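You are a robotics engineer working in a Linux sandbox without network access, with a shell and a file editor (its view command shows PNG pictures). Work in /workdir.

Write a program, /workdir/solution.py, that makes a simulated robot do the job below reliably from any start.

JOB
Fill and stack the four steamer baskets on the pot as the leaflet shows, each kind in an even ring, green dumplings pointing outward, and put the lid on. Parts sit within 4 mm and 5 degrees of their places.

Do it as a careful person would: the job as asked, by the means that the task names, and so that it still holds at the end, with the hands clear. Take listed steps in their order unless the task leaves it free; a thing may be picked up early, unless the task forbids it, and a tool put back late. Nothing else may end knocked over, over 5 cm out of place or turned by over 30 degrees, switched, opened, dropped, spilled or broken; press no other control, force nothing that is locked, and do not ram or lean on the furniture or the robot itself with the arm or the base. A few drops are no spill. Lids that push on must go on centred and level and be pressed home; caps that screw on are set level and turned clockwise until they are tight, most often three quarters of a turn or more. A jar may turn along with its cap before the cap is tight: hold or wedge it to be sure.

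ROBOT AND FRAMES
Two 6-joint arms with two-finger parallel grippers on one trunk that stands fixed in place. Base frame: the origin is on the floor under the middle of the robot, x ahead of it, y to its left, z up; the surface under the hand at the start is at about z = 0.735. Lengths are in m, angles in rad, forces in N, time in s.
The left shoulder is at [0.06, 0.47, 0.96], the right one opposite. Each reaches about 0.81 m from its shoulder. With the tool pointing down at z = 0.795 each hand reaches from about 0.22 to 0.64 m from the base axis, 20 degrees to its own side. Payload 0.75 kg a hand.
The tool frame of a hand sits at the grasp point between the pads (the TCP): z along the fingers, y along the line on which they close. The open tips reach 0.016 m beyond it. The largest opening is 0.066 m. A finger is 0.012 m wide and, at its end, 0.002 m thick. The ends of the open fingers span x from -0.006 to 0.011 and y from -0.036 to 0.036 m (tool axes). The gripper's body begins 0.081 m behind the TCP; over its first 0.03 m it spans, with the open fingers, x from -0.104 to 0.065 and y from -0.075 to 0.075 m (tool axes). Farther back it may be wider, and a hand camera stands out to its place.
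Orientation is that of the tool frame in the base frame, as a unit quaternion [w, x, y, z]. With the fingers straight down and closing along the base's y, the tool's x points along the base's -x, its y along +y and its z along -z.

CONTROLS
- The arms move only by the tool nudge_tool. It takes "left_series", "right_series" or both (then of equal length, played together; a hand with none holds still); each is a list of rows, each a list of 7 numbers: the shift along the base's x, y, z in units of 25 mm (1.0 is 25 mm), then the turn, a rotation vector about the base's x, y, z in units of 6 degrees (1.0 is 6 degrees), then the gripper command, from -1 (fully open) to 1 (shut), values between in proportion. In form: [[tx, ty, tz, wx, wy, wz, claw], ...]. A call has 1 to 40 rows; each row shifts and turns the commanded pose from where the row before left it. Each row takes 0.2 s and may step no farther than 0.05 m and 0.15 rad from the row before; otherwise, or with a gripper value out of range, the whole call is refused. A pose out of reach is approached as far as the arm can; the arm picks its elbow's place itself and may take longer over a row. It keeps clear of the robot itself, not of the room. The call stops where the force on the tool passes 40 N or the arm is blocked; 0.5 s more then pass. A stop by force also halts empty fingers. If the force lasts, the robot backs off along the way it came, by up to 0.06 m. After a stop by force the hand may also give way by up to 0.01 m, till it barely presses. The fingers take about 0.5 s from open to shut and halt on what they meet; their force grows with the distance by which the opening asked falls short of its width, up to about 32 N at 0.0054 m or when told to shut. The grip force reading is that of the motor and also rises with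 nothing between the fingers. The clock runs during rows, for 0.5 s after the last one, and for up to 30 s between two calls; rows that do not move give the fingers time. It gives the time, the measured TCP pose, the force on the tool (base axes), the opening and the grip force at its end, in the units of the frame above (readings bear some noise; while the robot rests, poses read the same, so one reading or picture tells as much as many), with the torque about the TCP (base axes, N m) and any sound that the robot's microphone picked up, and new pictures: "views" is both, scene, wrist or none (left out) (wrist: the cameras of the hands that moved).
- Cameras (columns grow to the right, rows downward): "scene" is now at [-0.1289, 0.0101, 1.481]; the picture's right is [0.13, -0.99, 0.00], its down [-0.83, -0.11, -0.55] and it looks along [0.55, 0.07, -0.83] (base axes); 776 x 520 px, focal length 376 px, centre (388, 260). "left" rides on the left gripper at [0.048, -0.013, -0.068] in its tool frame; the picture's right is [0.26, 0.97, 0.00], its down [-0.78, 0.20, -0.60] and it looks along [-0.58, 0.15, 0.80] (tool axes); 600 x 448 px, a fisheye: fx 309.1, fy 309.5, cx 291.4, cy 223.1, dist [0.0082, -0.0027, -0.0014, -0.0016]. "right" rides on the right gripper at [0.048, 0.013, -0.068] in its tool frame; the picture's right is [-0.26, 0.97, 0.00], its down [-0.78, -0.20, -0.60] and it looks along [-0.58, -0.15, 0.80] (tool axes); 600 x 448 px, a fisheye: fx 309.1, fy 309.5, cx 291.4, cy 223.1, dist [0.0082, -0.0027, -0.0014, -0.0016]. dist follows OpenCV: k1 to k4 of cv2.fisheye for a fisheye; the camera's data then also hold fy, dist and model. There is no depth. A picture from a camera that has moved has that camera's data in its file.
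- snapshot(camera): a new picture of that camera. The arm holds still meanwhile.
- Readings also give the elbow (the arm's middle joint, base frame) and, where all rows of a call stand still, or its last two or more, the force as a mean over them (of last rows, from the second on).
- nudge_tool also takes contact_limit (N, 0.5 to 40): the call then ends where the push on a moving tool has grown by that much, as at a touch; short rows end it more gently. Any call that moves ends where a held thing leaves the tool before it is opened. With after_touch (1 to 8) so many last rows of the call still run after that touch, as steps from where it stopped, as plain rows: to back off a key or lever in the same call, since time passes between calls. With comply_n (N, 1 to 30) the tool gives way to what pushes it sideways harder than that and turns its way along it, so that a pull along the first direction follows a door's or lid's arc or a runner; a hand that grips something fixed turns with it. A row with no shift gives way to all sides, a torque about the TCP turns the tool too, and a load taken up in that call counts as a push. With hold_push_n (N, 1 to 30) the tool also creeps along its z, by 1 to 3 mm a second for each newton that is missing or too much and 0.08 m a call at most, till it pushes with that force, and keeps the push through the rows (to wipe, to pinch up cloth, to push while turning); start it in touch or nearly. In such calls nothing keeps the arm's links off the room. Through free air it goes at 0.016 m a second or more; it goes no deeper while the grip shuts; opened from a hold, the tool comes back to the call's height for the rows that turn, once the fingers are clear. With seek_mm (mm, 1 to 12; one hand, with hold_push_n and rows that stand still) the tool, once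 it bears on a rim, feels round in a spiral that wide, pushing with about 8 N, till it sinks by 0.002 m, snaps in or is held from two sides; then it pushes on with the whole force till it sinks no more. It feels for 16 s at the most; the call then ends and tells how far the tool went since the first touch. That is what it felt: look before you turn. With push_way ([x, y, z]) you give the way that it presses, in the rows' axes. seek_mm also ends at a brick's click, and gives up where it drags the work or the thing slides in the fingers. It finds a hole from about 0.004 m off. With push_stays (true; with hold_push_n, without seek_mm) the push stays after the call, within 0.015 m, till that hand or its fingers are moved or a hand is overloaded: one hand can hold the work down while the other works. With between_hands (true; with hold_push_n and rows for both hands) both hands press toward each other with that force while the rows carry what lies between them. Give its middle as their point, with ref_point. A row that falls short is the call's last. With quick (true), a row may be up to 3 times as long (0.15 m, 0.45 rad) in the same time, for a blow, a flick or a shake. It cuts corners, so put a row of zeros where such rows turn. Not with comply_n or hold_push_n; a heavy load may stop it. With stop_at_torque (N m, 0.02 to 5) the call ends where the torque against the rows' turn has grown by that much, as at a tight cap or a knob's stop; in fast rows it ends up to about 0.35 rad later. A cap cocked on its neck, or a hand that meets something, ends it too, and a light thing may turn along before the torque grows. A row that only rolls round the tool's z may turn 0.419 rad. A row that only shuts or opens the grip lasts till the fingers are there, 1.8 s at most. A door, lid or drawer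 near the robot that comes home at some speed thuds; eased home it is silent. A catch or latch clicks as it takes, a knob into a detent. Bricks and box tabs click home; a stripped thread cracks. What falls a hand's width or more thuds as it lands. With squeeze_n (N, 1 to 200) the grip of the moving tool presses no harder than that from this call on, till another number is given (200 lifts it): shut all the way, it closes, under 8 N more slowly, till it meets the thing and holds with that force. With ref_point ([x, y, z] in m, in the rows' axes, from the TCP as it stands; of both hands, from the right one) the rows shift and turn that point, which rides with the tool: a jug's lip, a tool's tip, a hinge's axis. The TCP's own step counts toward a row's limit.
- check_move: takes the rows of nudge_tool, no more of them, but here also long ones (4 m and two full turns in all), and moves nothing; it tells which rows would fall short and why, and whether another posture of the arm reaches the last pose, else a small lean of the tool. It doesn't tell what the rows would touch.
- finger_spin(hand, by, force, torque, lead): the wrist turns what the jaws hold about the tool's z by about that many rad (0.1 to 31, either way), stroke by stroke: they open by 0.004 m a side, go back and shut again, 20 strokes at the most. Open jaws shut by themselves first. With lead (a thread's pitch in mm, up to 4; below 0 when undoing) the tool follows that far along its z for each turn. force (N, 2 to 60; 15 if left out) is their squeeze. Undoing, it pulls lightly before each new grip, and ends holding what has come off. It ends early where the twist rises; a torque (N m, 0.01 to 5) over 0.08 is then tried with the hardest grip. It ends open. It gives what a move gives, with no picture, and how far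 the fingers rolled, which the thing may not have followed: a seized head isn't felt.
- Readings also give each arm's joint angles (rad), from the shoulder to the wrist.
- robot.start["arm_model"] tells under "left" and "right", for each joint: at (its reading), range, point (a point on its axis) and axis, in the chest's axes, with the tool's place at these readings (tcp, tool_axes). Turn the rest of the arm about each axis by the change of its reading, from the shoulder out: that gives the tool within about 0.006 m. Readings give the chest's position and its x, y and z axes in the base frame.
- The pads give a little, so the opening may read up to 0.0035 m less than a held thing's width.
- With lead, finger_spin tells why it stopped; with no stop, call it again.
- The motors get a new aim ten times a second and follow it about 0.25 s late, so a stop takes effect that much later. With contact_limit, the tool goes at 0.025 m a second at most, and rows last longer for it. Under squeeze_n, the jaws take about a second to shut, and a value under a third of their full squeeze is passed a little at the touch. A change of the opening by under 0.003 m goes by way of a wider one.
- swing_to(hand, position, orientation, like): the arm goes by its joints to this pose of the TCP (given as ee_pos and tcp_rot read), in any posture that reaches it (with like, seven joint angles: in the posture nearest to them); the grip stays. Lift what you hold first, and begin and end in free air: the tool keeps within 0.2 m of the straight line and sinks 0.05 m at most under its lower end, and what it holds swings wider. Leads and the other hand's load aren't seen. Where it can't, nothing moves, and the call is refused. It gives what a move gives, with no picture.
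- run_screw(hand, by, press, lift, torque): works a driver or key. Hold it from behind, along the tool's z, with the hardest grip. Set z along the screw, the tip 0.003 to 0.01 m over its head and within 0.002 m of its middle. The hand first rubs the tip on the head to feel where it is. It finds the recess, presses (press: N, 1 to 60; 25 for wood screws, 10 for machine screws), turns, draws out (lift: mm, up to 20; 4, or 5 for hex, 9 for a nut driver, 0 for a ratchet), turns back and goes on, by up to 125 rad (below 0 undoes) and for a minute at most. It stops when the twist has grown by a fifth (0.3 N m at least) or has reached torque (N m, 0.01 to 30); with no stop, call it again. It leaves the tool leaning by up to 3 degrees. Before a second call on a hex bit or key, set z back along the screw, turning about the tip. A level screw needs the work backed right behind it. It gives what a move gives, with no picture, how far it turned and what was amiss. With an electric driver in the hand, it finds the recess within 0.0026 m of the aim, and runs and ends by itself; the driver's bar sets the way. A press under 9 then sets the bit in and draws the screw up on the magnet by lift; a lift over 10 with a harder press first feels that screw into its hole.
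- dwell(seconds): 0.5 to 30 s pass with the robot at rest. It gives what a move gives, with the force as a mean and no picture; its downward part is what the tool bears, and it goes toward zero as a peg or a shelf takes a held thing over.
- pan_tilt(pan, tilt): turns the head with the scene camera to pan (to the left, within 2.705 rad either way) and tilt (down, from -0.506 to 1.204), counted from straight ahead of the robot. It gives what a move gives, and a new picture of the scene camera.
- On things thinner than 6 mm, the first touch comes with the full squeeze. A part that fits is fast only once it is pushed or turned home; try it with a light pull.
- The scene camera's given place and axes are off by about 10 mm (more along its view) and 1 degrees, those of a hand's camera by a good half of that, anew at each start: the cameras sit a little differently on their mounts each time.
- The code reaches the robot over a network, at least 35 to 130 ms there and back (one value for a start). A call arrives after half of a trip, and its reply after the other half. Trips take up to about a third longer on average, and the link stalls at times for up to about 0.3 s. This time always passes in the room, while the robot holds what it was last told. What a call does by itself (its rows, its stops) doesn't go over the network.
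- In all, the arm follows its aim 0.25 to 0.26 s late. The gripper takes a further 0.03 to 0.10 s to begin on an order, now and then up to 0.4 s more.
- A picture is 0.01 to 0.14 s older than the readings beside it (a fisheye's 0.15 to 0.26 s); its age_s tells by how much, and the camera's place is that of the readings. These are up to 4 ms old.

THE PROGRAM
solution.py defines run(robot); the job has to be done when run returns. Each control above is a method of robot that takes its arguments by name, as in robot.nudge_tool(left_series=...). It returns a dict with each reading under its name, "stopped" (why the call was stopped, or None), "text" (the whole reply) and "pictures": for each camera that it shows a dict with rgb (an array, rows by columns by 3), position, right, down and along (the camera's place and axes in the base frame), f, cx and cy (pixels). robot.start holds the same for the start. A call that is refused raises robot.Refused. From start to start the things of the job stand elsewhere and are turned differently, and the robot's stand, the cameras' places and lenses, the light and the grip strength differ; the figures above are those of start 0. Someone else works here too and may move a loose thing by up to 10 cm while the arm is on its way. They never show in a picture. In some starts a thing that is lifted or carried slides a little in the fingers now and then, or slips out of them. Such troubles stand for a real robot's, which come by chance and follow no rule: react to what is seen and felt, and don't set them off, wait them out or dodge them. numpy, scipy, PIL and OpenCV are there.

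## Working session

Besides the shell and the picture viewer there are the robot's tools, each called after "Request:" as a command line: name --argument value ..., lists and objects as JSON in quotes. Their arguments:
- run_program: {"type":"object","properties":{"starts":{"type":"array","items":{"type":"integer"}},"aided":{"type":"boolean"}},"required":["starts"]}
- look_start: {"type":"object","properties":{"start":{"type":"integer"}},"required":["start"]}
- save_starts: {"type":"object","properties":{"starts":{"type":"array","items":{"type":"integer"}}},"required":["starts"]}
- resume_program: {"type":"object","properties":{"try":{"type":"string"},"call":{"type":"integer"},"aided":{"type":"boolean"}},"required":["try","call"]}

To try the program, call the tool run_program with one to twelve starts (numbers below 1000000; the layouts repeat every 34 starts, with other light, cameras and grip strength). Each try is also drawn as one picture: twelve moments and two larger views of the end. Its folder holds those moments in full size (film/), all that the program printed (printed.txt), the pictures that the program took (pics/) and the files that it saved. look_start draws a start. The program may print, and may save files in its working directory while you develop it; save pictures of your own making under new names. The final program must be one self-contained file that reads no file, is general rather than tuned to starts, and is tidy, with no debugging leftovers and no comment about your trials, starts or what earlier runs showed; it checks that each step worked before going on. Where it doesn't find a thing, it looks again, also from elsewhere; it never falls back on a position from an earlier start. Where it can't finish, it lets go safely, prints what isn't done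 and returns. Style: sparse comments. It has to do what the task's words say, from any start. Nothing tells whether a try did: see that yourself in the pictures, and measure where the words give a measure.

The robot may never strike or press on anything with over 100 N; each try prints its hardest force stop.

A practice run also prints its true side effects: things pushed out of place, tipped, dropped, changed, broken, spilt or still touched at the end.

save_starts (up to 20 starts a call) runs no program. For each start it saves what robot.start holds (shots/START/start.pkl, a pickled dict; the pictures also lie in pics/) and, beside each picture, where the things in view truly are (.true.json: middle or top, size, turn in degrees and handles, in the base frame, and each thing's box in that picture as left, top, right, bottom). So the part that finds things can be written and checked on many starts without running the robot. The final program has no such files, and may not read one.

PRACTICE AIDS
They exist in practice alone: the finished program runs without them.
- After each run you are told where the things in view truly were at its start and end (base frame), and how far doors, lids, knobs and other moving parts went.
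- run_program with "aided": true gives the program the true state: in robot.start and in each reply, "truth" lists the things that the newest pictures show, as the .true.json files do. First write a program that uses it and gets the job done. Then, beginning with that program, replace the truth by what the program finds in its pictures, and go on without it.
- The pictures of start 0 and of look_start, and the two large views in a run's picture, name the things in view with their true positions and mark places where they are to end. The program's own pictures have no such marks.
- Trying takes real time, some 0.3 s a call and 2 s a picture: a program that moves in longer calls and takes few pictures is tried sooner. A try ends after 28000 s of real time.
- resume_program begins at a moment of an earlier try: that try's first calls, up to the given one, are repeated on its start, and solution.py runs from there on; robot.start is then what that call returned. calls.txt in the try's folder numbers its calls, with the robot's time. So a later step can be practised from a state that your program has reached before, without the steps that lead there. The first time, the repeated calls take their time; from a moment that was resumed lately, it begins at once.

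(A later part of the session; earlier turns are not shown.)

```bash
cd /workdir; grep -v "fit v\|sq ask" runs/043_start26/trace.txt | grep -B4 '!!' | cut -c1-150 | head -60; python3 tmp/cn3.py 043 | cut -c1-250
```

```text
  1714 c1076   mv l n2 to 353.7 3.7 768.7 err[-0.1 0.2 -0.6] rot0.4 F[-4 5 0] w46.9 q4,5,6[0.1 1.2 0.2] calls2 
  1714 c1076   take l dumpling(352.3 5.1 746.7 y-43.8 t0.0)
  1717 c1077     -> width 25.9 force 8.3
  1719 c1078   mv l n1 to 353.7 3.7 780.7 err[0.6 -0.3 -1.1] rot0.3 F[1 -3 -1] w17.1 q4,5,6[0.1 1.2 0.2] calls1 
  1720 c1079   !! stopped in row 3 (left hand): the held thing left the tool; the commanded pose is now the measured one | 
--
  1779 c1115   mv r n2 to 504.5 -99.7 769.0 err[0.9 0.8 3.9] rot0.3 F[-8 -6 0] w47.3 q4,5,6[0.0 1.3 0.6] calls8 -0.8 -0.6 -0.8 0.6 0.7 0.9 3.9 3.9
  1779 c1115   take r dumpling(502.5 -100.0 747.0 y7.9 t0.0)
  1782 c1116     -> width 24.1 force 8.5
  1784 c1117   mv r n1 to 504.5 -99.7 781.0 err[-1.2 -0.7 -2.6] rot0.4 F[11 9 -0] w19.9 q4,5,6[0.0 1.3 0.6] calls1 
  1785 c1118   !! stopped in row 5 (right hand): the held thing left the tool; the commanded pose is now the measured one | 
--
  1899 c1178   mv l n2 to 354.5 3.9 768.7 err[0.1 -0.3 0.0] rot0.3 F[-2 3 -0] w46.9 q4,5,6[0.1 1.2 0.2] calls2 
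  1899 c1178   take l dumpling(353.1 5.3 746.7 y-44.1 t0.0)
  1902 c1179     -> width 24.8 force 8.2
  1904 c1180   mv l n1 to 354.5 3.9 780.7 err[-2.0 2.5 -3.1] rot0.7 F[4 -5 0] w18.5 q4,5,6[0.1 1.2 0.2] calls1 
  1905 c1181   !! stopped in row 4 (left hand): the held thing left the tool; the commanded pose is now the measured one | 
--
  1960 c1210     -> width 26.2 force 8.8
  1962 c1211   mv r n1 to 617.8 -188.5 782.5 err[-5.9 -0.6 -7.1] rot1.5 F[15 7 -4] w26.2 q4,5,6[0.3 1.2 -1.0] calls1 
  1964 c1212   mv r n1 to 616.6 -194.3 826.5 err[2.9 0.0 0.8] rot0.4 F[0 0 -4] w26.2 q4,5,6[0.3 1.3 -1.0] calls1 
  1965 c1213 put_down r False
  1968 c1214   !! stopped in row 12 (right hand): the held thing left the tool; the commanded pose is now the measured one | 
--
  2029 c1245   mv l n2 to 357.4 -3.0 769.0 err[0.7 -0.6 1.1] rot0.4 F[-1 2 -0] w47.3 q4,5,6[0.1 1.2 0.1] calls8 -1.1 1.8 1.8 2.9 -1.0 -1.0 1.2 1.1
  2029 c1245   take l dumpling(356.1 -1.5 747.0 y-50.0 t0.0)
  2032 c1246     -> width 25.5 force 7.4
  2034 c1247   mv l n1 to 357.4 -3.0 781.0 err[0.8 0.4 -2.9] rot0.7 F[6 -7 -0] w18.5 q4,5,6[0.1 1.2 0.1] calls1 
  2035 c1248   !! stopped in row 4 (left hand): the held thing left the tool; the commanded pose is now the measured one | 
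--
  2053 c1256   mv l n3 to 354.5 1.0 825.0 err[0.8 -0.5 -1.5] rot0.3 F[-4 6 1] w47.3 q4,5,6[0.1 1.3 0.1] calls1 
  2057 c1259   mv l n2 to 352.9 3.1 775.7 err[0.2 0.3 -0.4] rot0.5 F[-2 3 0] w47.3 q4,5,6[0.1 1.2 0.0] calls2 
  2057 c1259   take l dumpling(351.7 4.7 753.7 y-54.8 t4.7)
  2060 c1260     -> width 21.7 force 8.5
  2062 c1261   !! stopped in row 7 (left hand): the held thing left the tool; the commanded pose is now the measured one | 
--
  2087 c1275   mv l n2 to 354.8 -5.2 769.1 err[0.2 -0.5 -0.0] rot0.5 F[-1 1 0] w46.9 q4,5,6[0.1 1.2 0.3] calls5 -0.0 -1.0 2.3 -0.1 -0.0
  2087 c1275   take l dumpling(353.3 -3.9 747.1 y-40.2 t0.0)
  2089 c1276     -> width 25.9 force 9.0
  2091 c1277   mv l n1 to 354.8 -5.2 781.1 err[-2.0 2.0 -6.3] rot0.5 F[6 -9 -2] w22.7 q4,5,6[0.1 1.2 0.3] calls1 
  2092 c1278   !! stopped in row 4 (left hand): the held thing left the tool; the commanded pose is now the measured one | 
--
  2116 c1290   mv l n2 to 342.8 4.0 775.6 err[0.0 -0.7 1.6] rot0.1 F[-3 4 -0] w47.3 q4,5,6[0.1 1.2 0.1] calls3 
  2116 c1290   take l dumpling(341.5 5.6 753.6 y-51.7 t0.0)
  2119 c1291     -> width 18.5 force 8.2
  2121 c1292   mv l n1 to 342.8 4.0 787.6 err[0.0 -0.3 0.9] rot0.2 F[2 -4 -1] w0.3 q4,5,6[0.1 1.2 0.1] calls1 
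  2122 c1293   !! stopped in row 1 (left hand): the held thing left the tool; the commanded pose is now the measured one | 
start10 
start14 r38.2/0.9>1.2 | l38.4/1.0>0.6 | r37.6/0.9>0.7 | l37.6/1.0>1.2 | r38.6/0.9>0.4 | l38.4/0.8>0.9 | r37.6/1.2>0.9 | l38.4/1.1>1.5
start16 r37.4/1.1>1.1 | l38.8/0.9>0.7 | r37.6/0.6>1.2 | l38.8/0.8>0.9 | r38.2/0.8>0.7 | c577 l z18.7>18.0 ask38.7(-0.2) w38.6 f0.4 409sMISS | l38.8/0.7>1.1 | r37.4/0.9>1.2 | l38.8/1.3>0.4
start18 r37.8/0.6>0.6 | l37.4/1.3>1.4 | r37.8/0.7>0.5 | l37.4/1.5>2.1 | r38.4/0.8>0.8 | l38.4/1.0>0.9 | r37.4/0.8>0.9 | l38.4/0.7>0.8
start20 r37.9/1.0>1.1 | l37.4/1.2>1.1 | r37.4/1.0>1.1 | c756 l z19.5>19.5 ask38.0(-0.2) w37.9 f1.0 169s >0.0 !the cone has left the left hand') | l37.7/1.2>0.5 | r38.4/0.9>1.1 | l37.9/1.0>1.0 | r38.6/1.2>1.1 | l37.4/1.1>1.2
start22 r38.2/0.9>0.9 | l37.8/1.1>1.6 | r38.6/0.9>0.9 | c689 l z18.5>19.0 ask38.0(-0.1) w37.8 f0.8 62s >0.7 >0.0 !the cone has left the left hand') | r38.2/0.8>1.4 | c845 l z18.3>17.8 ask38.0(-0.2) w37.8 f0.4 416sMISS | l37.4/0.6>0.7 | r38.2/1.0>1.2 
start24 r38.3/1.2>1.0 | l37.6/0.9>1.2 | r37.6/0.8>0.7 | l38.6/1.1>1.1 | r38.3/0.8>1.2 | l38.6/1.2>0.9 | r37.6/1.0>1.1 | l38.6/1.0>1.1
start26 r37.4/0.4>0.6 | l38.5/1.4>1.4 | r37.4/1.0>1.1 | l38.5/1.0>1.5 | r38.1/1.0>1.1 | l38.5/1.0>1.1 | r37.4/1.2>1.2 | l38.5/1.3>1.1
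start30 r37.4/0.9>1.0 | l37.4/1.2>1.0 | r38.6/0.5>0.8 | l38.6/0.9>0.9 | r38.2/0.9>0.8 | l38.6/0.9>0.7 | r37.4/1.1>1.6 | l38.6/0.9>1.1
start32 r37.6/0.8>1.6 | l37.6/1.0>1.2 | r38.4/0.7>0.9 | l38.0/0.8>0.6 | r38.6/0.7>0.9 | l38.6/1.0>0.8 | r38.4/1.5>1.2 | l38.2/0.6>1.1
start5 
start7 r38.5/1.0>0.8 | l38.3/0.8>0.9 | r37.4/0.9>1.1 | l37.4/1.4>1.1 | r37.4/1.4>1.1 | l38.7/0.8>1.1 | l37.8/1.1>1.1 | l38.7/0.9>0.8
```

```bash
cd /workdir; wc -l src/*.py; cat src/f_job.py
```

```text
   65 src/a_geom.py
  484 src/b_vision.py
  292 src/c_arm.py
   73 src/d_calibrate.py
  123 src/e_room.py
  778 src/f_job.py
  103 src/t_debug.py
   21 src/t_survey.py
 1939 total
# ---------------------------------------------------------------- the job

PARK = {"left": np.array([0.33, 0.51, 1.1]), "right": np.array([0.33, -0.48, 1.1])}
HEAD_POSES = [(0.12, 0.92), (0.3, 0.85), (-0.1, 0.98)]
GRIP = np.array([0.002, 0, 0.010])  # the point between the pads that holds, in the tool frame
WALL_OPENING, WALL_RADIUS, WALL_SHIFT = 0.028, 0.076, -0.0025
SQUEEZE = 10  # N
GRIP_WIDTHS = {"bun": (0.036, 0.049), "cone": (0.0366, 0.03875), "dumpling": (0.018, 0.048), "purse": (0.025, 0.038),
               "basket": (0.003, 0.012), "lid": (0.018, 0.034), "pot": (0.001, 0.014)}
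YAWS = np.arange(24) * np.pi / 12


def gripping(point, R):
    return point - R @ GRIP, R


def raised(pose, height):
    return pose[0] + height * UP, pose[1]


def level(yaw):
    return turn(yaw * UP)


def turn_by_slats(view, thing):
    if thing.kind == "basket":
        yaw, clearness = slat_angle(view, thing)
        if clearness > 0.7:
            thing.R = thing.R @ level(wrap(yaw - thing.yaw, np.pi))


def fills(piece, slot):
    askew = abs(wrap(piece.yaw - slot.yaw, np.pi)) * (piece.kind == "dumpling")
    return apart(piece.p, slot.p) < 0.0025 and askew < 0.055


class Job:
    def __init__(self, robot):
        self.robot = robot
        self.left, self.right, self.head = Arm(robot, "left"), Arm(robot, "right"), Head(robot)
        self.room = Room()
        self.pot = self.lid = None
        self.baskets = []  # not yet on the pot
        self.stack = []  # the pot and what is on it
        self.filling = []  # the pieces in the top basket
        self.phantoms = []  # pieces that a close look didn't bear out
        self.cone_height = {self.left: 0.0095, self.right: 0.0095}  # of the grip over a cone's foot

    @property
    def troubles(self):
        return Mishap, self.robot.Refused, ValueError, IndexError

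    # ------------------------------------------------------------ moving

    def go(self, arm, p, R, **options):
        arm.move(*self.room.route(arm, p, R), **options)

    def park(self, arm):
        if np.linalg.norm(arm.p - PARK[arm.side]) > 0.02:
            self.go(arm, PARK[arm.side], facing(0))

    def descend(self, arm, above, pose):
        """Goes down from above to the pose, and makes sure that nothing held the hand up."""
        arm.move(*self.room.route(arm, *above), pose, pace=0.02, exact=True)
        if np.linalg.norm(arm.p - pose[0]) > 0.005:
            raise Mishap(f"something is in the {arm.side} hand's way")

    def take(self, arm, thing):
        narrowest, widest = GRIP_WIDTHS[thing.kind]
        if thing.kind == "cone":
            caught = arm.pinch(widest, narrowest)
            self.cone_height[arm] -= 0.001 * (not caught)
        else:
            arm.set_fingers(0, squeeze_n=SQUEEZE if thing.kind in FOOD else 200)
            caught = narrowest < arm.width < widest
        if not caught:
            arm.set_fingers(min(max(arm.width + 0.01, widest), OPEN))
            raise Mishap(f"the {arm.side} hand missed the {thing.kind}")
        arm.held = thing.seen_from(arm.p, arm.R)
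        if thing.kind != "pot":
            arm.held.p[1] = np.sign(arm.held.p[1]) * WALL_RADIUS * (thing.kind == "basket")
        arm.load, arm.grip, arm.slipped = thing, arm.width, False
        self.room.things.remove(thing)

    def let_go(self, arm, opening):
        thing, placed = arm.load, arm.held.moved(arm.p, arm.R)
        thing.p, thing.R = placed.p, placed.R
        arm.held = None
        arm.set_fingers(min(opening, OPEN))
        self.room.things.append(thing)

    def recover(self):
        """Empties the hands and draws them up."""
        for arm in (self.left, self.right):
            arm.rest()
            if arm.held and not arm.holds():
                arm.load.p = at_height(arm.held.moved(arm.p, arm.R).p, MAT + HEIGHT.get(arm.load.kind, 0))
                arm.load.R, arm.held = np.eye(3), None
                self.room.things.append(arm.load)
            if arm.held and arm.held.kind == "pot":
                self.let_go(arm, WALL_OPENING)
            if arm.p[2] < PARK[arm.side][2] - 0.03:
                arm.move(arm.pulled_in(arm.p + 0.05 * UP, arm.R), pace=0.02)
        for arm in (self.right, self.left):
            if arm.held and arm.held.kind in FOOD:
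                self.put_down(arm)
            elif arm.held:
                self.put_vessel(arm.load.p, YAWS)
            self.park(arm)

    def persist(self, step, *arguments, tries=5):
        for attempt in range(tries):
            self.room.attempt = attempt
            try:
                if attempt:
                    self.recover()
                return step(*arguments)
            except self.troubles as mishap:
                print(f"{step.__name__}: {mishap}")
                last = mishap
        raise GiveUp(str(last))

    # ------------------------------------------------------------ looking

    def survey(self):
        """Finds the things and calibrates the arms and cameras on them."""
        for arm in (self.left, self.right):
            arm.move((PARK[arm.side], facing(0)))
        for pan, tilt in HEAD_POSES:
            self.robot.pan_tilt(pan=pan, tilt=tilt)
            overview = self.head.shoot()
            view = self.head.view(overview)
            pots = [pot for pot in find_vessels([view], "pot") if handle_angle(view, pot)[1] > 0.4]
            lids = find_vessels([view], "lid")
            if pots and lids and len(find_vessels([view], "basket")) >= 3:
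                break
        else:
            raise Mishap("the pot, the lid and the baskets aren't all in sight")
        cells = find_field(view, lids[0], pots[0]).cells & (GRID[..., 1] < pots[0].p[1])

        def landmarks(view):
            return find_vessels([view], "basket")[:4] + find_vessels([view], "lid")[:1] + \
                [piece for kind in ("cone", "dumpling", "purse") for piece in find_food(view, kind, cells)]

        marks, shots = landmarks(view), [overview]
        for arm, kinds, heights in ((self.left, ["basket"], (0.95, 1.04)), (self.right, FOOD, (0.89, 0.96))):
            middle = np.mean([mark.p for mark in marks if mark.kind in kinds], 0)
            heading = arm.heading(middle)
            middle = arm.shoulder + min(apart(middle, arm.shoulder), 0.43) * way(heading)
            poses = [(at_height(middle - 0.075 * way(heading + roll), heights[k % 2]), facing(heading + roll))
                     for k, roll in enumerate((2.3, 1.15, 0, -1.15, -2.3))]
            towards = arm.heading(lids[0].p)
            poses.append(arm.pulled_in(at_height(lids[0].p - 0.04 * way(towards), 0.9), facing(towards)))
            own = []
            for pose in poses:
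                arm.move(pose)
                own.append(arm.shoot())
            arm.eye, arm.eye_axes, quality = locate_eye([shot.picture for shot in own], arm.eye, arm.eye_axes, arm.width)
            arm.move((PARK[arm.side], facing(0)))
            if quality < 0.6:
                raise Mishap(f"the {arm.side} camera doesn't show the fingers")
            shots += own
        if min(calibrate(shots, marks, landmarks).values()) < 8:
            raise Mishap("the cameras don't agree")
        for arm in (self.left, self.right):
            arm.rest()
        view = self.head.view(overview)
        views = [view] + [self.left.view(shot) for shot in shots if shot.source is self.left]
        self.baskets = find_vessels(views, "basket")[:4]
        if len(self.baskets) < 4:
            raise Mishap("not all baskets are in sight")
        self.pot, self.lid = (refine([view], thing, resting(thing.kind)).thing for thing in
                              (min(find_vessels([view], old.kind) or [old], key=lambda new: apart(new.p, old.p))
                               for old in (pots[0], lids[0])))
        self.pot.R = level(handle_angle(view, self.pot)[0])
        for basket in self.baskets:
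            fitted = refine(views, basket, resting("basket", 0.01, 0.1)).thing
            yaw = max((slat_angle(view, fitted) for view in views), key=lambda found: found[1])[0]
            yaw = max((yaw, yaw + np.pi), key=lambda yaw: lacing(views, fitted, yaw))
            basket.p, basket.R = fitted.p, fitted.R @ level(yaw - fitted.yaw)
        self.stack = [self.pot]
        self.room.field = find_field(view, self.lid, self.pot)
        self.room.things = [self.pot, self.lid] + self.baskets
        self.note_food([view])

    def note_food(self, views):
        """Replaces what is known of the loose food by what the views show."""
        cells = self.room.field.cells
        vessels = self.room.of_kind(*CIRCLES)
        for vessel in vessels:
            cells = cells & ~cells_near(vessel.p, 0.085)
            for view in views:
                view.hide(vessel.body()[::3])
        found = []
        for view in views:
            ground = disc_colour(view, np.array([self.room.field.front + 0.15, self.room.field.right + 0.2, MAT]), 0, 0.13)
            found += [piece for kind in FOOD for piece in find_food(view, kind, cells, MAT, ground)
                      if all(apart(piece.p, other.p) > 0.03 for other in found)]
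        for piece in found:
            piece.p = refine([views[0]], Thing(piece.kind, at_height(piece.p, MAT), piece.R), resting(piece.kind)).thing.p
        self.room.things = vessels + self.filling + found
        return found

    def loose_pieces(self, kind):
        self.park(self.right)
        field = self.room.field

        def shown(*views):
            return [piece for piece in self.note_food([*views, self.head.view()]) if piece.kind == kind and
                    all(apart(piece.p, other.p) > 0.01 for other in self.phantoms if other.kind == kind)]

        pieces = shown()
        for arm, x, y in ((self.right, 0.1, field.right + 0.15), (self.right, 0.1, field.right + 0.35),
                          (self.left, 0.08, self.pot.p[1] - 0.15), (self.left, 0.08, self.pot.p[1] + 0.2)):
            if pieces:
                break
            self.go(arm, *arm.pulled_in(np.array([field.front + x, y, 0.97]), facing(0)))
            view = arm.view()
            self.park(arm)
            pieces = shown(view)
        if not pieces:
            self.phantoms = []
            raise Mishap(f"no {kind} is in sight")
        return pieces

    def spot(self, view, thing):
        """Corrects a thing's place by the view, even if it was moved; False if it doesn't show."""
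        tight = resting(thing.kind, 0.0007) if thing.kind in FOOD else resting(thing.kind, 0.003, 0.03)
        fit = refine([view], thing, tight)
        if fit.quality < 0.8:
            fit = max(fit, search(view, thing, 0.025, tight), key=lambda fit: fit.quality * fit.good)
        if fit.quality < (0.8 if thing.kind in CIRCLES else 0.55):
            loose = refine([view], fit.thing, resting(thing.kind, 0.008, 0.12))
            fit = loose if loose.quality > fit.quality + 0.1 else fit
        near = thing.kind in FOOD or apart(fit.thing.p, thing.p) < 0.012
        if not fit.good or not (near or looks_right(view, fit.thing)):
            found = find_food(view, thing.kind, cells_near(thing.p, 0.14), thing.p[2]) if thing.kind in FOOD else \
                find_vessels([view], thing.kind, thing.p[2], 0.7) + find_vessels([view], thing.kind, None, 0.7)
            others = [other for other in self.room.of_kind(thing.kind) if other is not thing]
            found = [new for new in found if all(np.linalg.norm(new.p - other.p) > 0.025 for other in others)]
            if not found:
                return False
            fit = refine([view], min(found, key=lambda new: np.linalg.norm(new.p - thing.p)), tight)
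        if thing in self.stack:
            for other in self.filling + self.stack[:-1]:
                other.p = other.p + at_height(fit.thing.p - thing.p, 0)
        keep = 0 if thing.kind == "dumpling" else thing.yaw - fit.thing.yaw
        thing.p, thing.R = fit.thing.p, fit.thing.R @ level(keep)
        return True

    def look_down_on(self, vessel, yaws=YAWS, shift=-0.02):
        """A view of the vessel from above by the left hand, by which its place is corrected."""
        arm = self.left
        for height in (0.09, 0.09, 0.16, 0.09):
            options = []
            for yaw in yaws:
                p = vessel.p + shift * way(yaw) + height * UP
                pose = arm.pulled_in(p, facing(yaw))
                short = p - pose[0]
                options.append((30 * np.linalg.norm(short) - 25 * short @ way(yaw), [pose]))
            plan = self.room.choose(arm, options, hand_points(OPEN))
            if plan is None:
                continue
            arm.opening = OPEN
            self.go(arm, *plan[0])
            view, before = arm.view(), vessel.p
            if not self.spot(view, vessel):
                self.park(arm)
                self.spot(self.head.view(), vessel)
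            elif np.linalg.norm(vessel.p - before) < 0.025:
                if not self.filling:
                    turn_by_slats(view, vessel)
                return view
        raise Mishap(f"the {vessel.kind} isn't in sight")

    def check_hold(self, arm, view):
        """Corrects where the held thing sits in the fingers; False if it doesn't show clearly."""
        kind = arm.held.kind
        spread = (0.004, 0.001, 0.003, 0.02, 0.06, 0.1 * (kind == "dumpling")) if kind in FOOD else \
            (0.002, 0.0005, 0.002, 0.015, 0.03, 0.02 * (kind == "basket"))
        about_grip = np.eye(6)
        about_grip[:3, 3:] = np.cross(np.eye(3), arm.held.p - GRIP).T
        freedom = np.kron(np.eye(2), arm.R) @ about_grip @ np.diag(spread)
        guess, grip = arm.held.moved(arm.p, arm.R), arm.p + arm.R @ GRIP
        play = 0.013 if kind in FOOD else 0.025

        def merit(fit):
            slide = guess.p[2] - fit.thing.p[2]
            return fit.quality - 0.15 * (abs(slide) > 0.004) - (np.linalg.norm(fit.thing.p - guess.p) > play + 0.005)

        fit = refine([view], guess, freedom)
        if merit(fit) < 0.8 and (kind in FOOD or fit.seen > 0.15):
            changes = [(slide, 0) for slide in np.arange(0, play, 0.004)] + [(0, -0.08), (0, 0.08)] * (kind == "basket")
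            others = [guess.seen_from(grip, np.eye(3)).moved(grip - slide * UP, level(twist)) for slide, twist in changes]
            loose = max((refine([view], other, scale * freedom, (reach, 8, 5, 3, 2, 2))
                         for other in others for scale, reach in ((1, 10), (2.5, 20))), key=merit)
            fit = loose if merit(loose) > merit(fit) + 0.07 else fit
        clear = fit.quality > 0.5 and merit(fit) > 0
        if clear:
            turn_by_slats(view, fit.thing)
            arm.held = fit.thing.seen_from(arm.p, arm.R)
        return clear

    def check_load(self, arm):
        """Makes sure that the thing is still in the hand."""
< truncated lines 316-489 >
...ff), 0.5) + 20 * apart(slot.p, here), slot.p, slot.yaw + np.pi + off)
                      for slot in slots for off in turns]
            poses = self.release_plan(arm, places, FLOOR + 0.016)
            if poses is None:
                raise Mishap(f"there is no room for the {kind} in the basket")
            return poses

        self.go(arm, *plan(self.empty_slots(kind))[0])
        view = arm.view()
        if not self.check_hold(arm, view):
            self.check_load(arm)
        view.hide(arm.held.moved(arm.p, arm.R).body()[::5])
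        fit = refine([view], basket, resting("basket", 0.002, 0.01))
        if fit.quality < 0.4 or apart(fit.thing.p, basket.p) > 0.006:
            raise Mishap("the basket isn't where it was")
        basket.p = (basket.p + fit.thing.p) / 2
        above, pose = plan(self.empty_slots(kind))
        self.descend(arm, above, pose)
        self.let_go(arm, arm.width + 0.009)
        self.filling.append(arm.load)
        arm.move(above, pace=0.02)

    def add_piece(self, kind):
        """Puts one more piece in its place; True if the ring is complete."""
        self.inspect(kind)
        if not self.empty_slots(kind):
            return True
        if self.strays(kind):
            self.pick(self.left, self.strays(kind)[0])
        else:
            self.fetch(kind)
        self.place(kind)
        return False

    def fill(self, kind):
        if not any(self.persist(self.add_piece, kind) for _ in range(FOOD[kind].count + 9)):
            raise GiveUp(f"the {kind}s don't sit in their places")

    # ------------------------------------------------------------ vessels

    def seat(self, vessel, host):
        """Where a basket or the lid is to sit; the host is another vessel or that place itself."""
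        return host.p + (HEIGHT[vessel.kind] - FOOT) * UP if isinstance(host, Thing) else host

    def vessel_plan(self, vessel, seat, yaws):
        """A grasp that also allows putting the vessel on the seat: the poses above it and at it, and the opening."""
        if vessel.kind == "lid":
            grasps = [gripping((KNOB_TOP - 0.009) * UP, facing(yaw, lean)) for yaw in YAWS for lean in (0, 0.2, 0.4)]
        else:
            grasps = [gripping(WALL_RADIUS * way(angle) + WALL_SHIFT * way(yaw) - 0.02 * UP, facing(yaw))
                      for angle in YAWS for yaw in (angle + np.pi / 2, angle - np.pi / 2)]
        spare = 0.008 * way(self.left.heading(seat)) + 0.03 * UP
        options = []
        for p, R in grasps:
            pose = vessel.p + vessel.R @ p, vessel.R @ R
            above = pose[0] + 0.05 * vessel.R[:, 2], pose[1]
            unseen = vessel.kind == "basket" and p @ R[:, 1] > 0
            for yaw in yaws:
                end = seat + level(yaw) @ p, level(yaw) @ R
                reach = max(apart(each[0], self.left.shoulder) for each in (pose, end))
                options.append((3 * reach + 0.7 * unseen + 3 * np.hypot(*R[:2, 2]), [above, pose, (end[0] + spare, end[1]), end]))
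        opening = 0.046 if vessel.kind == "lid" else WALL_OPENING
        skip = [thing for thing in self.room.things if apart(thing.p, vessel.p) < 0.03]
        plan = self.room.choose(self.left, options, hand_points(opening), skip)
        return plan and (plan[0], plan[1], opening)

    def pick_vessel(self, vessel, seat, yaws):
        arm = self.left
        self.look_down_on(vessel)
        for _ in range(3):
            plan = self.vessel_plan(vessel, seat, yaws)
            if plan is None:
                break
            arm.opening = plan[2]
            self.go(arm, *plan[0])
            before = Thing(vessel.kind, vessel.p, vessel.R)
            fit = refine([arm.view()], vessel, resting(vessel.kind, 0.002, 0.01), (12, 8, 5, 3, 2))
            if fit.quality < 0.6 or apart(fit.thing.p, vessel.p) > 0.008:
                self.look_down_on(vessel)
                continue
            vessel.p = fit.thing.p
            above, pose = ((p + vessel.p - before.p, R) for p, R in plan[:2])
            self.descend(arm, above, pose)
            self.take(arm, vessel)
            firm = arm.held.p[2]
            arm.move(raised(pose, 0.012), arm.pulled_in(*raised(pose, 0.04)), pace=0.012)
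            self.check_hold(arm, arm.view())
            if arm.held.p[2] > firm + 0.008:
                raise Mishap(f"the {vessel.kind} has slid in the fingers")
            return self.check_load(arm)
        raise Mishap(f"the left hand can't get at the {vessel.kind}")

    def put_vessel(self, host, yaws):
        arm = self.left
        vessel = arm.load

        def plan():
            options = []
            for yaw in yaws:
                R = level(yaw) @ arm.held.R.T
                pose = self.seat(vessel, host) - R @ arm.held.p, R
                swing = np.linalg.norm(rotvec(R @ arm.R.T))
                options.append((apart(pose[0], arm.shoulder) + 0.03 * swing, [raised(pose, 0.022), pose]))
            best = self.room.choose(arm, options, hand_points(arm.width + 0.016))
            if best is None:
                raise Mishap(f"there is no way to put the {vessel.kind} down")
            return best

        self.go(arm, *arm.pulled_in(*raised(plan()[0], 0.018)))
        self.check_hold(arm, arm.view())
        if isinstance(host, Thing):
            self.check_host(host)
        above, pose = plan()
        arm.move(*self.room.route(arm, *above), raised(pose, FOOT + 0.002), pace=0.015, exact=True)
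        arm.move(raised(pose, -0.001), pace=0.004)
        if arm.p[2] > pose[0][2] + FOOT + 0.005:
            raise Mishap(f"something is in the {vessel.kind}'s way")
        self.let_go(arm, arm.width + 0.016)
        arm.move(arm.pulled_in(pose[0] + 0.045 * UP, pose[1]), pace=0.02)

    def check_host(self, host):
        """Makes sure that the vessel under the held one is still there."""
        arm, view = self.left, self.head.view()
        view.hide(arm.held.moved(arm.p, arm.R).body()[::3])
        view.hide(arm.p + hand_points(arm.width) @ arm.R.T)
        fit = refine([view], host, resting(host.kind), (3, 2, 2))
        if fit.seen > 0.15 and (fit.quality < 0.3 or apart(fit.thing.p, host.p) > 0.009):
            raise Mishap(f"the {host.kind} isn't where it was")
        if fit.seen > 0.15 and fit.quality > 0.7 and apart(fit.thing.p, host.p) > 0.004:
            host.p = at_height(fit.thing.p, host.p[2])

    def move_vessel(self, vessel, host, yaw=None):
        """Puts a basket or the lid on the host; on the stack it has to go home."""
        nested = isinstance(host, Thing)
        if nested and apart(vessel.p, host.p) > 0.1:
            self.look_down_on(host)
        self.pick_vessel(vessel, self.seat(vessel, host), YAWS[::3] if yaw is None else [yaw])
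        self.put_vessel(host, YAWS if yaw is None else [yaw])
        self.look_down_on(vessel)
        if nested:
            height, tilt = (0.003, 0.025) if host in self.stack else (0.009, 0.12)
            if abs(vessel.p[2] - self.seat(vessel, host)[2]) > height or vessel.tilt > tilt:
                raise Mishap(f"the {vessel.kind} doesn't sit in the {host.kind}")
            host.p = at_height(vessel.p, host.p[2])
        if yaw is not None and abs(wrap(vessel.yaw - yaw)) > 0.045:
            raise Mishap(f"the {vessel.kind} sits askew")

    def drag_pot(self, goal):
        """Draws the pot, which is too heavy to lift, over the mat to where the left arm can work above it."""
        arm, pot = self.left, self.pot
        if not arm.held:
            self.look_down_on(pot)
            if apart(pot.p, goal) < 0.012:
                return True
            options = []
            for angle in YAWS:
                for sense in (-1, 1):
                    for lean in (0, 0.06, 0.12, 0.18):
                        R = turn(lean * way(angle + np.pi / 2)) @ facing(angle + sense * np.pi / 2)
                        pose = gripping(pot.p + 0.076 * way(angle) - 0.014 * UP, R)
                        if abs(np.sin(angle - pot.yaw)) > 0.55:
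                            cost = 5 * lean - way(angle) @ unit(goal - pot.p)
                            options.append((cost, [(pose[0] - 0.04 * R[:, 2], R), pose, (pose[0] + goal - pot.p, R)]))
            plan = self.room.choose(arm, options, hand_points(WALL_OPENING), [pot])
            if plan is None:
                raise Mishap("the left hand can't get at the pot")
            arm.opening = WALL_OPENING
            self.go(arm, *plan[0])
            self.descend(arm, *plan[:2])
            self.take(arm, pot)
        start = arm.held.moved(arm.p, arm.R)
        outline = np.vstack([0.076 * compass(24) - 0.06 * UP, 0.082 * compass(24) - 0.012 * UP] +
                            [np.array([(0.098, 0.022, -0.022), (0.098, -0.022, -0.022)]) * [end, 1, 1] for end in (-1, 1)])
        outline = outline @ start.R.T

        def cost(via):
            path = np.vstack([np.linspace(start.p, via, 12)[2:], np.linspace(via, goal, 12)])
            gaps = self.room.distances((path[:, None] + outline).reshape(-1, 3)).reshape(len(path), -1).min(1)
            return apart(start.p, via) + apart(via, goal) + 20 * np.maximum(0.015 - gaps, 0).mean()

        ticks = np.linspace(-0.5, 0.5, 11) * apart(start.p, goal)
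        via = min(((start.p + goal) / 2 + (x, y, 0) for x in ticks for y in ticks), key=cost)
        p, R = arm.p, arm.R
        arm.move(*((at_height(p + point - start.p, p[2]), R) for point in (via, goal)), pace=0.012)
        self.let_go(arm, WALL_OPENING)
        pot.p, pot.R = at_height(pot.p, MAT + HEIGHT["pot"]), level(pot.yaw)
        arm.move((arm.p - 0.05 * R[:, 2], R), pace=0.02)
        return False

    def make_room(self):
        """Clears a spot near the left arm and the mat between the arms, and brings the pot to that spot."""
        first = min(self.baskets, key=lambda basket: apart(basket.p, self.lid.p))
        spot = at_height(first.p, self.pot.p[2])
        hosts = [basket for basket in self.baskets if basket is not first and basket.tilt < 0.04]
        for vessel, order in ((first, self.pot.p), (self.lid, self.left.shoulder)):
            hosts.sort(key=lambda host: apart(host.p, order))
            host = next((host for host in hosts if self.vessel_plan(vessel, self.seat(vessel, host), YAWS[::3])), None)
            if host is None:
                raise GiveUp(f"there is no place to set the {vessel.kind} aside")
            self.persist(self.move_vessel, vessel, host)
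            hosts.remove(host)

        def cost(p):
            ends = [p + end * 0.02 * self.pot.R[:, 0] for end in (-1, 1)]
            gap = min(apart(end, basket.p) for end in ends for basket in self.baskets) - 0.162
            return apart(p, spot) + 5 * max(0.022 - gap, 0) + 5 * max(apart(p, self.left.shoulder) - 0.435, 0)

        ticks = np.arange(-0.06, 0.061, 0.005)
        goal = min((spot + (x, y, 0) for x in ticks for y in ticks), key=cost)
        for _ in range(4):
            if self.persist(self.drag_pot, goal):
                break
        if apart(self.pot.p, self.left.shoulder) > 0.46:
            raise GiveUp("the pot doesn't come within reach")
        self.persist(self.find_handles)
        with suppress(GiveUp):
            self.persist(self.gather, tries=2)

    def find_handles(self):
        """The baskets and the rings are set square to the pot's handles."""
        yaws = self.pot.yaw + np.r_[-0.3, 0, 0.3, np.pi - 0.3, np.pi, np.pi + 0.3]
        yaw, clearness = handle_angle(self.look_down_on(self.pot, yaws, 0.07), self.pot)
        if clearness < 0.35:
            self.park(self.left)
            yaw, clearness = handle_angle(self.head.view(), self.pot)
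        if clearness > 0.35:
            self.pot.R = level(yaw)
        self.pot.R = level(wrap(self.pot.yaw + np.pi / 2, np.pi) - np.pi / 2)

    def lid_spot(self):
        """A spot on the mat from where the left arm gets the lid even when the stack is high."""
        arm, pot, field = self.left, self.pot, self.room.field

        def cost(p):
            gap = min(apart(p, thing.p) - 0.16 - 0.03 * (thing is pot) for thing in self.baskets + [pot])
            behind = 0.45 - abs(arm.heading(p) - arm.heading(pot.p))
            faults = 0.02 - gap, field.front + 0.05 - p[0], p[1] - field.right - 0.86, apart(p, arm.shoulder) - 0.56
            return apart(p, arm.shoulder) + 2 * max(behind, 0) + 20 * np.maximum(faults, 0).sum()

        ticks = np.arange(-0.2, 0.3, 0.01)
        spots = sorted((at_height(pot.p + (x, y, 0), MAT + HEIGHT["lid"]) for x in ticks for y in ticks), key=cost)
        return next((spot for spot in spots[:60:4] if self.vessel_plan(self.lid, spot, YAWS[::3])), spots[0])

    def add_basket(self):
        def covered(basket):
            return any(apart(other.p, basket.p) < 0.1 and other.p[2] > basket.p[2] + 0.008
                       for other in self.baskets + [self.lid])

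        if all(covered(basket) for basket in self.baskets):
            self.persist(self.move_vessel, self.lid, self.lid_spot())
        basket = min((basket for basket in self.baskets if not covered(basket)),
                     key=lambda basket: self.left.heading(basket.p))
        self.persist(self.move_vessel, basket, self.stack[-1], self.pot.yaw)
        self.baskets.remove(basket)
        self.cover(basket)

    def cover(self, vessel):
        self.room.things = [thing for thing in self.room.things if thing not in self.filling]
        self.filling = []
        self.stack.append(vessel)

    def put_lid_on(self):
        self.persist(self.move_vessel, self.lid, self.stack[-1])
        self.cover(self.lid)

    def steps(self):
        yield "finding the things", lambda: self.persist(self.survey, tries=3)
        yield "bringing the pot within reach", self.make_room
        for kind in FOOD:
            yield f"the basket for the {kind}s", self.add_basket
            yield f"the {kind}s", lambda kind=kind: self.fill(kind)
        yield "the lid", self.put_lid_on

    def withdraw(self):
        """Leaves the hands empty and clear, whatever has happened."""
        for _ in range(3):
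            with suppress(*self.troubles):
                return self.recover()
        for arm in (self.left, self.right):
            if arm.held:
                with suppress(*self.troubles):
                    arm.play([(0, 0, -0.4, 0, 0, 0)] * 40, contact_limit=10)
                with suppress(*self.troubles):
                    self.let_go(arm, arm.width + 0.016)
            with suppress(*self.troubles):
                arm.play([(0, 0, 0.8, 0, 0, 0)] * 5)


def run(robot):
    job = Job(robot)
    steps = list(job.steps())
    for done, (_, step) in enumerate(steps):
        try:
            step()
        except Exception as reason:
            print(f"Stopped ({reason}). Not done: " + ", ".join(name for name, _ in steps[done:]))
            break
    else:
        print("All four baskets are filled and stacked, and the lid is on.")
    job.withdraw()
```

```bash
cd /workdir; cat src/c_arm.py
```

```text
# ---------------------------------------------------------------- arms

JOINTS = [0, 1, 3, 4, 5, 6]
PLAY = np.array([0.0022, 0.012, 0.008, 0.002, 0.003, 0.003])  # friction dead band of each joint
SAG = np.array([0, -0.012, -0.010, 0, 0, 0])
MARGINS = np.array([0.06, 0.02, 0.06, 0.06, 0.06, 0.06])  # from the ends of the joints' ranges
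EASY_REACH, FULL_REACH = 0.582, 0.596  # from the shoulder to the wrist
FINGER_STEP = 0.001
PAD_STIFFNESS = 2700  # N/m
LIGHT_HOLD = 0.45  # N
PINCH = (0.68, 1.3)  # N, enough to lift a cone and too little to break it
STILL = (0, 0, 0, 0, 0, 0)


def claw(width):
    return np.clip(1 - 2 * width / OPEN, -1, 1)


@dataclass(eq=False)
class Shot:
    source: object
    picture: dict
    q: np.ndarray = None
    width: float = 0.0


class Head:
    """The scene camera; self.errors corrects its given place and axes."""

    DOUBT = np.array([0.012] * 3 + [0.02] * 3)

    def __init__(self, robot):
        self.robot = robot
        self.errors = np.zeros(6)

    def shoot(self):
        picture = self.robot.snapshot(camera="scene")["pictures"]["scene"]
        return Shot(self, picture, (np.array(picture["position"]), camera_axes(picture)))

    def camera(self, given, errors=None):
        errors = self.errors if errors is None else errors
        return given[0] + errors[:3], turn(errors[3:]) @ given[1]

    def view(self, shot=None):
        shot = shot or self.shoot()
        return View(shot.picture, self.camera(shot.q))


class Arm:
    """Poses are those of the real fingers: the readings corrected by self.errors."""

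    DOUBT = np.array([0.015, 0.015, 0.015, 0.05, 0.05, 0.05] + [0.005] * 3 + [0.0015] * 3 + [0.008] * 3)

    def __init__(self, robot, side):
        self.robot, self.side = robot, side
        start = robot.start
        model = start["arm_model"][side]
        chest, axes = np.array(start["chest position"]), np.array(start["chest axes"])
        self.zero = np.array(model["at"])[JOINTS]
        self.limits = np.array(model["range"])[JOINTS]
        self.axes = unit(np.array(model["axis"])[JOINTS] @ axes)
        self.pivots = np.array(model["point"])[JOINTS] @ axes + chest
        self.tcp = np.array(model["tcp"]) @ axes + chest
        self.tool = Rotation.from_matrix((np.array(model["tool_axes"]) @ axes).T).as_matrix()
        self.shoulder = self.pivots[1]
        self.errors = np.zeros(15)  # joint offsets, shift of the base, shift of the tool, turn of the camera
        self.slack = np.zeros(6)
        self.opening = OPEN  # as asked of the fingers
        self.load = None  # the thing last taken
        self.held = None  # its pose in the tool frame while it is held
        self.grip = 0.0  # its width
        self.slipped = False
        self.read(start)
        self.goal = self.p
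        picture = start["pictures"][side]
        p, R = self.chain(self.q)[:2]
        self.eye = R.T @ (picture["position"] - p)
        self.eye_axes = R.T @ camera_axes(picture)

    def chain(self, q):
        R, t, axes, pivots = np.eye(3), np.zeros(3), [], []
        for axis, pivot, angle in zip(self.axes, self.pivots, q - self.zero):
            axes.append(R @ axis)
            pivots.append(R @ pivot + t)
            step = turn(axis * angle)
            t = t + R @ (pivot - step @ pivot)
            R = R @ step
        p = R @ self.tcp + t
        axes, pivots = np.array(axes), np.array(pivots)
        return p, R @ self.tool, np.vstack([np.cross(axes, p - pivots).T, axes.T]), pivots

    def hand(self, q, errors=None):
        errors = self.errors if errors is None else errors
        p, R, J, pivots = self.chain(q + errors[:6])
        return p + errors[6:9] + R @ errors[9:12], R, J, pivots

    def camera(self, q, errors=None):
        errors = self.errors if errors is None else errors
        p, R = self.hand(q, errors)[:2]
        return p + R @ self.eye, R @ turn(errors[12:]) @ self.eye_axes

    def shoot(self):
        return Shot(self, self.robot.snapshot(camera=self.side)["pictures"][self.side], self.q, self.width)

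    def view(self, shot=None):
        shot = shot or self.shoot()
        view = View(shot.picture, self.camera(shot.q))
        p, R = self.hand(shot.q)[:2]
        for side in (-1, 1):
            for part in FINGER_PARTS:
                view.hide(p + finger(part, side, shot.width) @ R.T)
        return view

    def read(self, reply):
        q = np.array(reply[self.side + "_joint angles"])[JOINTS]
        p, _, J, _ = self.chain(q)
        J = J[:3]
        self.q = q + J.T @ np.linalg.solve(J @ J.T + 0.01 * np.eye(3), reply[self.side + "_ee_pos"] - p)
        self.p, self.R = self.hand(self.q)[:2]
        self.width = reply[self.side + "_gripper_width"]
        self.squeeze = reply[self.side + "_grip_force"]
        self.force = np.array(reply[self.side + "_force"])

    def joints(self, p, R):
        """The joint readings that give this pose, or None if it is out of reach."""
        wrist = p - 0.2 * R[:, 2] - self.shoulder - self.errors[6:9]
        if not 0.17 < np.linalg.norm(wrist) < FULL_REACH:
            return None
        heading = bearing(wrist)
        elbow = 2 * np.arccos(np.linalg.norm(wrist) / 0.606)
        rise = np.arcsin(unit(wrist)[2])
        q = np.array([heading * np.sign(self.axes[0, 2]), 1.37 - rise - elbow / 2, elbow, 0, 0, 0])
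        _, straight, J, _ = self.hand(q)
        basis = np.c_[J[3:, 3], J[3:, 4], np.cross(J[3:, 3], J[3:, 4])]
        q[3:] = Rotation.from_matrix(basis.T @ R @ straight.T @ basis).as_euler("XYX")
        q[5] *= np.sign(J[3:, 3] @ J[3:, 5])
        for _ in range(20):
            here, axes, J, _ = self.hand(q)
            miss = np.r_[p - here, rotvec(R @ axes.T)]
            if np.abs(miss).max() < 2e-5:
                inside = (q > self.limits[:, 0] + MARGINS) & (q < self.limits[:, 1] - MARGINS)
                return q if inside.all() and q[4] > 0.2 and abs(q[3]) < 2.2 else None
            step = np.linalg.solve(J.T @ J + 1e-6 * np.eye(6), J.T @ miss)
            q = q + step * min(1, 0.4 / np.abs(step).max())
        return None

    def play(self, rows, **options):
        """A row may hold a claw value of its own."""
        for first in range(0, len(rows), 40):
            series = [[float(x) for x in (*row, claw(self.opening))][:7] for row in rows[first:first + 40]]
            reply = self.robot.nudge_tool(**{self.side + "_series": series}, **options)
            self.read(reply)
            if reply["stopped"]:
                self.slack = np.zeros(6)
                self.slipped |= "left the tool" in reply["stopped"]
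                raise Mishap(f"the {self.side} arm was {reply['stopped']}")

    def rest(self):
        self.play([STILL])

    def follow(self, aims, pace):
        """Leads the commanded pose along straight lines through these joint angles."""
        path = [q + SAG for q in [self.q + self.slack] + aims]
        p, R = self.chain(path[0])[:2]
        rows = []
        for a, b in zip(path, path[1:]):
            begin, end = p, self.chain(b)[0]
            swing = max(np.abs(b - a)[3:].max(), abs((b - a)[5] - (b - a)[0])) * 1.15
            count = int(np.ceil(max(np.linalg.norm(end - begin) / pace, swing / 0.14, 0.01)))
            shares = np.linspace(0, 1, count + 1)[1:]
            if count > 2:
                shares = np.cumsum([0.35] + [1] * count + [0.35]) / (count + 0.7)
            for share in shares:
                next_p, next_R = begin + (end - begin) * share, self.chain(a + (b - a) * share)[1]
                spin = rotvec(next_R @ R.T)
                parts = int(np.linalg.norm(spin) / 0.149) + 1
                rows += [np.r_[(next_p - p) / 0.025, spin / np.radians(6)] / parts] * parts
                p, R = next_p, next_R
        self.play(rows + [STILL])

    def lead(self, aims, slack, pace):
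        """Goes through the joint angles; the command ends beyond the last ones by slack."""
        before = self.q
        self.follow(aims[:-1] + [aims[-1] + slack], pace)
        slid = (np.abs(self.q - before) > 0.0015) & (np.abs(slack) > 0.5 * PLAY)
        self.slack = np.where(slid, PLAY * np.sign(slack), np.clip(aims[-1] + slack - self.q, -PLAY, PLAY))

    def last_senses(self, aims):
        """Which way each joint turns last on the straight lines through these joint angles."""
        senses = np.where(self.slack < 0, -1, 1)
        for a, b in zip([self.q] + aims, aims):
            end, _, J, _ = self.hand(b)
            rate = np.linalg.solve(J, np.r_[end - self.hand(a)[0], J[3:] @ (b - a)])
            senses = np.where(np.abs(rate) > 0.002, np.sign(rate), senses)
        return senses

    def move(self, *poses, pace=0.035, exact=False):
        aims = [self.joints(p, R) for p, R in poses]
        if any(q is None for q in aims):
            raise Mishap(f"a pose is out of the {self.side} arm's reach")
        self.goal = poses[-1][0]
        self.lead(aims, PLAY * self.last_senses(aims), pace)
        if exact:
            self.trim(*poses[-1], aims[-1])

    def trim(self, p, R, goal):
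        """Takes out what is left of the way. The big joints stick and slip, so the wrist does what it can."""
        for attempt in range(8):
            miss = np.r_[p - self.p, rotvec(R @ self.R.T)]
            local = np.kron(np.eye(2), R.T)
            x, y, depth, *tilt, roll = local @ miss
            tilt = np.hypot(tilt[0] + y / 0.2, tilt[1] - x / 0.2)
            if attempt < 6 and (abs(depth) > 0.0015 + 0.0003 * attempt or tilt > 0.016 + 0.002 * attempt):
                step = np.where(np.abs(goal - self.q) > 0.002, goal - self.q, 0)
            elif np.hypot(x, y) > 0.0006 + 0.0001 * attempt or abs(roll) > 0.008:
                J = local @ self.hand(self.q)[2]
                step = np.r_[0, 0, 0, np.linalg.solve(J[[0, 1, 5], 3:], [x, y, roll])]
            else:
                break
            slack = PLAY * np.sign(step) * (np.abs(step) > 0.0007)
            self.lead([self.q + step], 0.9 * slack + 0.1 * self.slack, 0.02)

    def set_fingers(self, width, rows=3, **options):
        self.opening = width
        self.play([STILL] * rows, **options)

    def mean_squeeze(self, count=2):
        readings = [self.squeeze]
        for _ in range(count - 1):
            self.rest()
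            readings.append(self.squeeze)
        return np.mean(readings)

    def shuffle_fingers(self, width):
        """The fingers stop on the nearest mark of a coarse grid, which shifts when they close under a force limit."""
        self.opening = width
        self.play([(*STILL, claw(width + 0.009)), STILL, STILL], squeeze_n=12)

    def exact_width(self):
        """The marks on which the fingers stop tell more than the reading does."""
        low, high = self.width - 0.00024, self.width + 0.00024
        for marks in (4.5, 0.5, 4.5):
            middle = (low + high) / 2
            self.set_fingers(middle + marks * FINGER_STEP, 2, squeeze_n=200)
            low, high = (middle, high) if self.width < self.opening else (low, middle)
        return (low + high) / 2

    def sink(self, depth):
        self.slack = np.zeros(6)
        self.lead([self.q - np.linalg.solve(self.hand(self.q)[2], [0, 0, depth, 0, 0, 0])], self.slack, 0.01)

    def pinch(self, widest, narrowest):
        """Closes on a brittle thing in steps finer than the fingers' grid till it is just held; False if it isn't met."""
        self.lead([self.q], np.zeros(6), 0.01)  # a command beyond the joints would let them creep
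        reached, force, sunk = widest, 0, 0
        for k in range(120):
            self.shuffle_fingers(reached + 0.002 + 0.38 * k % 1 * FINGER_STEP)
            drift = np.clip(self.p[2] - self.goal[2], -0.005 - sunk, 0.005 - sunk)
            if k % 3 == 0 and abs(drift) > 0.001:
                self.sink(drift)
                sunk += drift
            least, most = 0.0001, min(0.0004, (PINCH[1] - force) / PAD_STIFFNESS)
            if abs(wrap(reached - self.width - (least + most) / 2, FINGER_STEP)) > 0.00022:
                continue
            step = (reached - self.exact_width()) % FINGER_STEP
            if not least < step < most:
                continue
            self.set_fingers(reached - step + 0.4 * FINGER_STEP, 2)
            if self.width > self.opening:
                continue
            reached, force = reached - step, self.mean_squeeze()
            if force > 0.35:
                force = (force + self.mean_squeeze(3)) / 2
            if force > PINCH[0]:
                return True
            if reached < narrowest:
                break
        return False

    def holds(self):
        return not self.slipped and self.width > 0.5 * self.grip

    def pulled_in(self, p, R):
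        """The pose, moved toward the shoulder as far as is needed to reach it."""
        wrist = p - 0.2 * R[:, 2] - self.shoulder - self.errors[6:9]
        room = np.sqrt(max(EASY_REACH ** 2 - wrist[2] ** 2, 0.01))
        return p - max(np.hypot(*wrist[:2]) - room, 0) * way(bearing(wrist)), R

    def heading(self, p):
        return bearing(p - self.shoulder)
```

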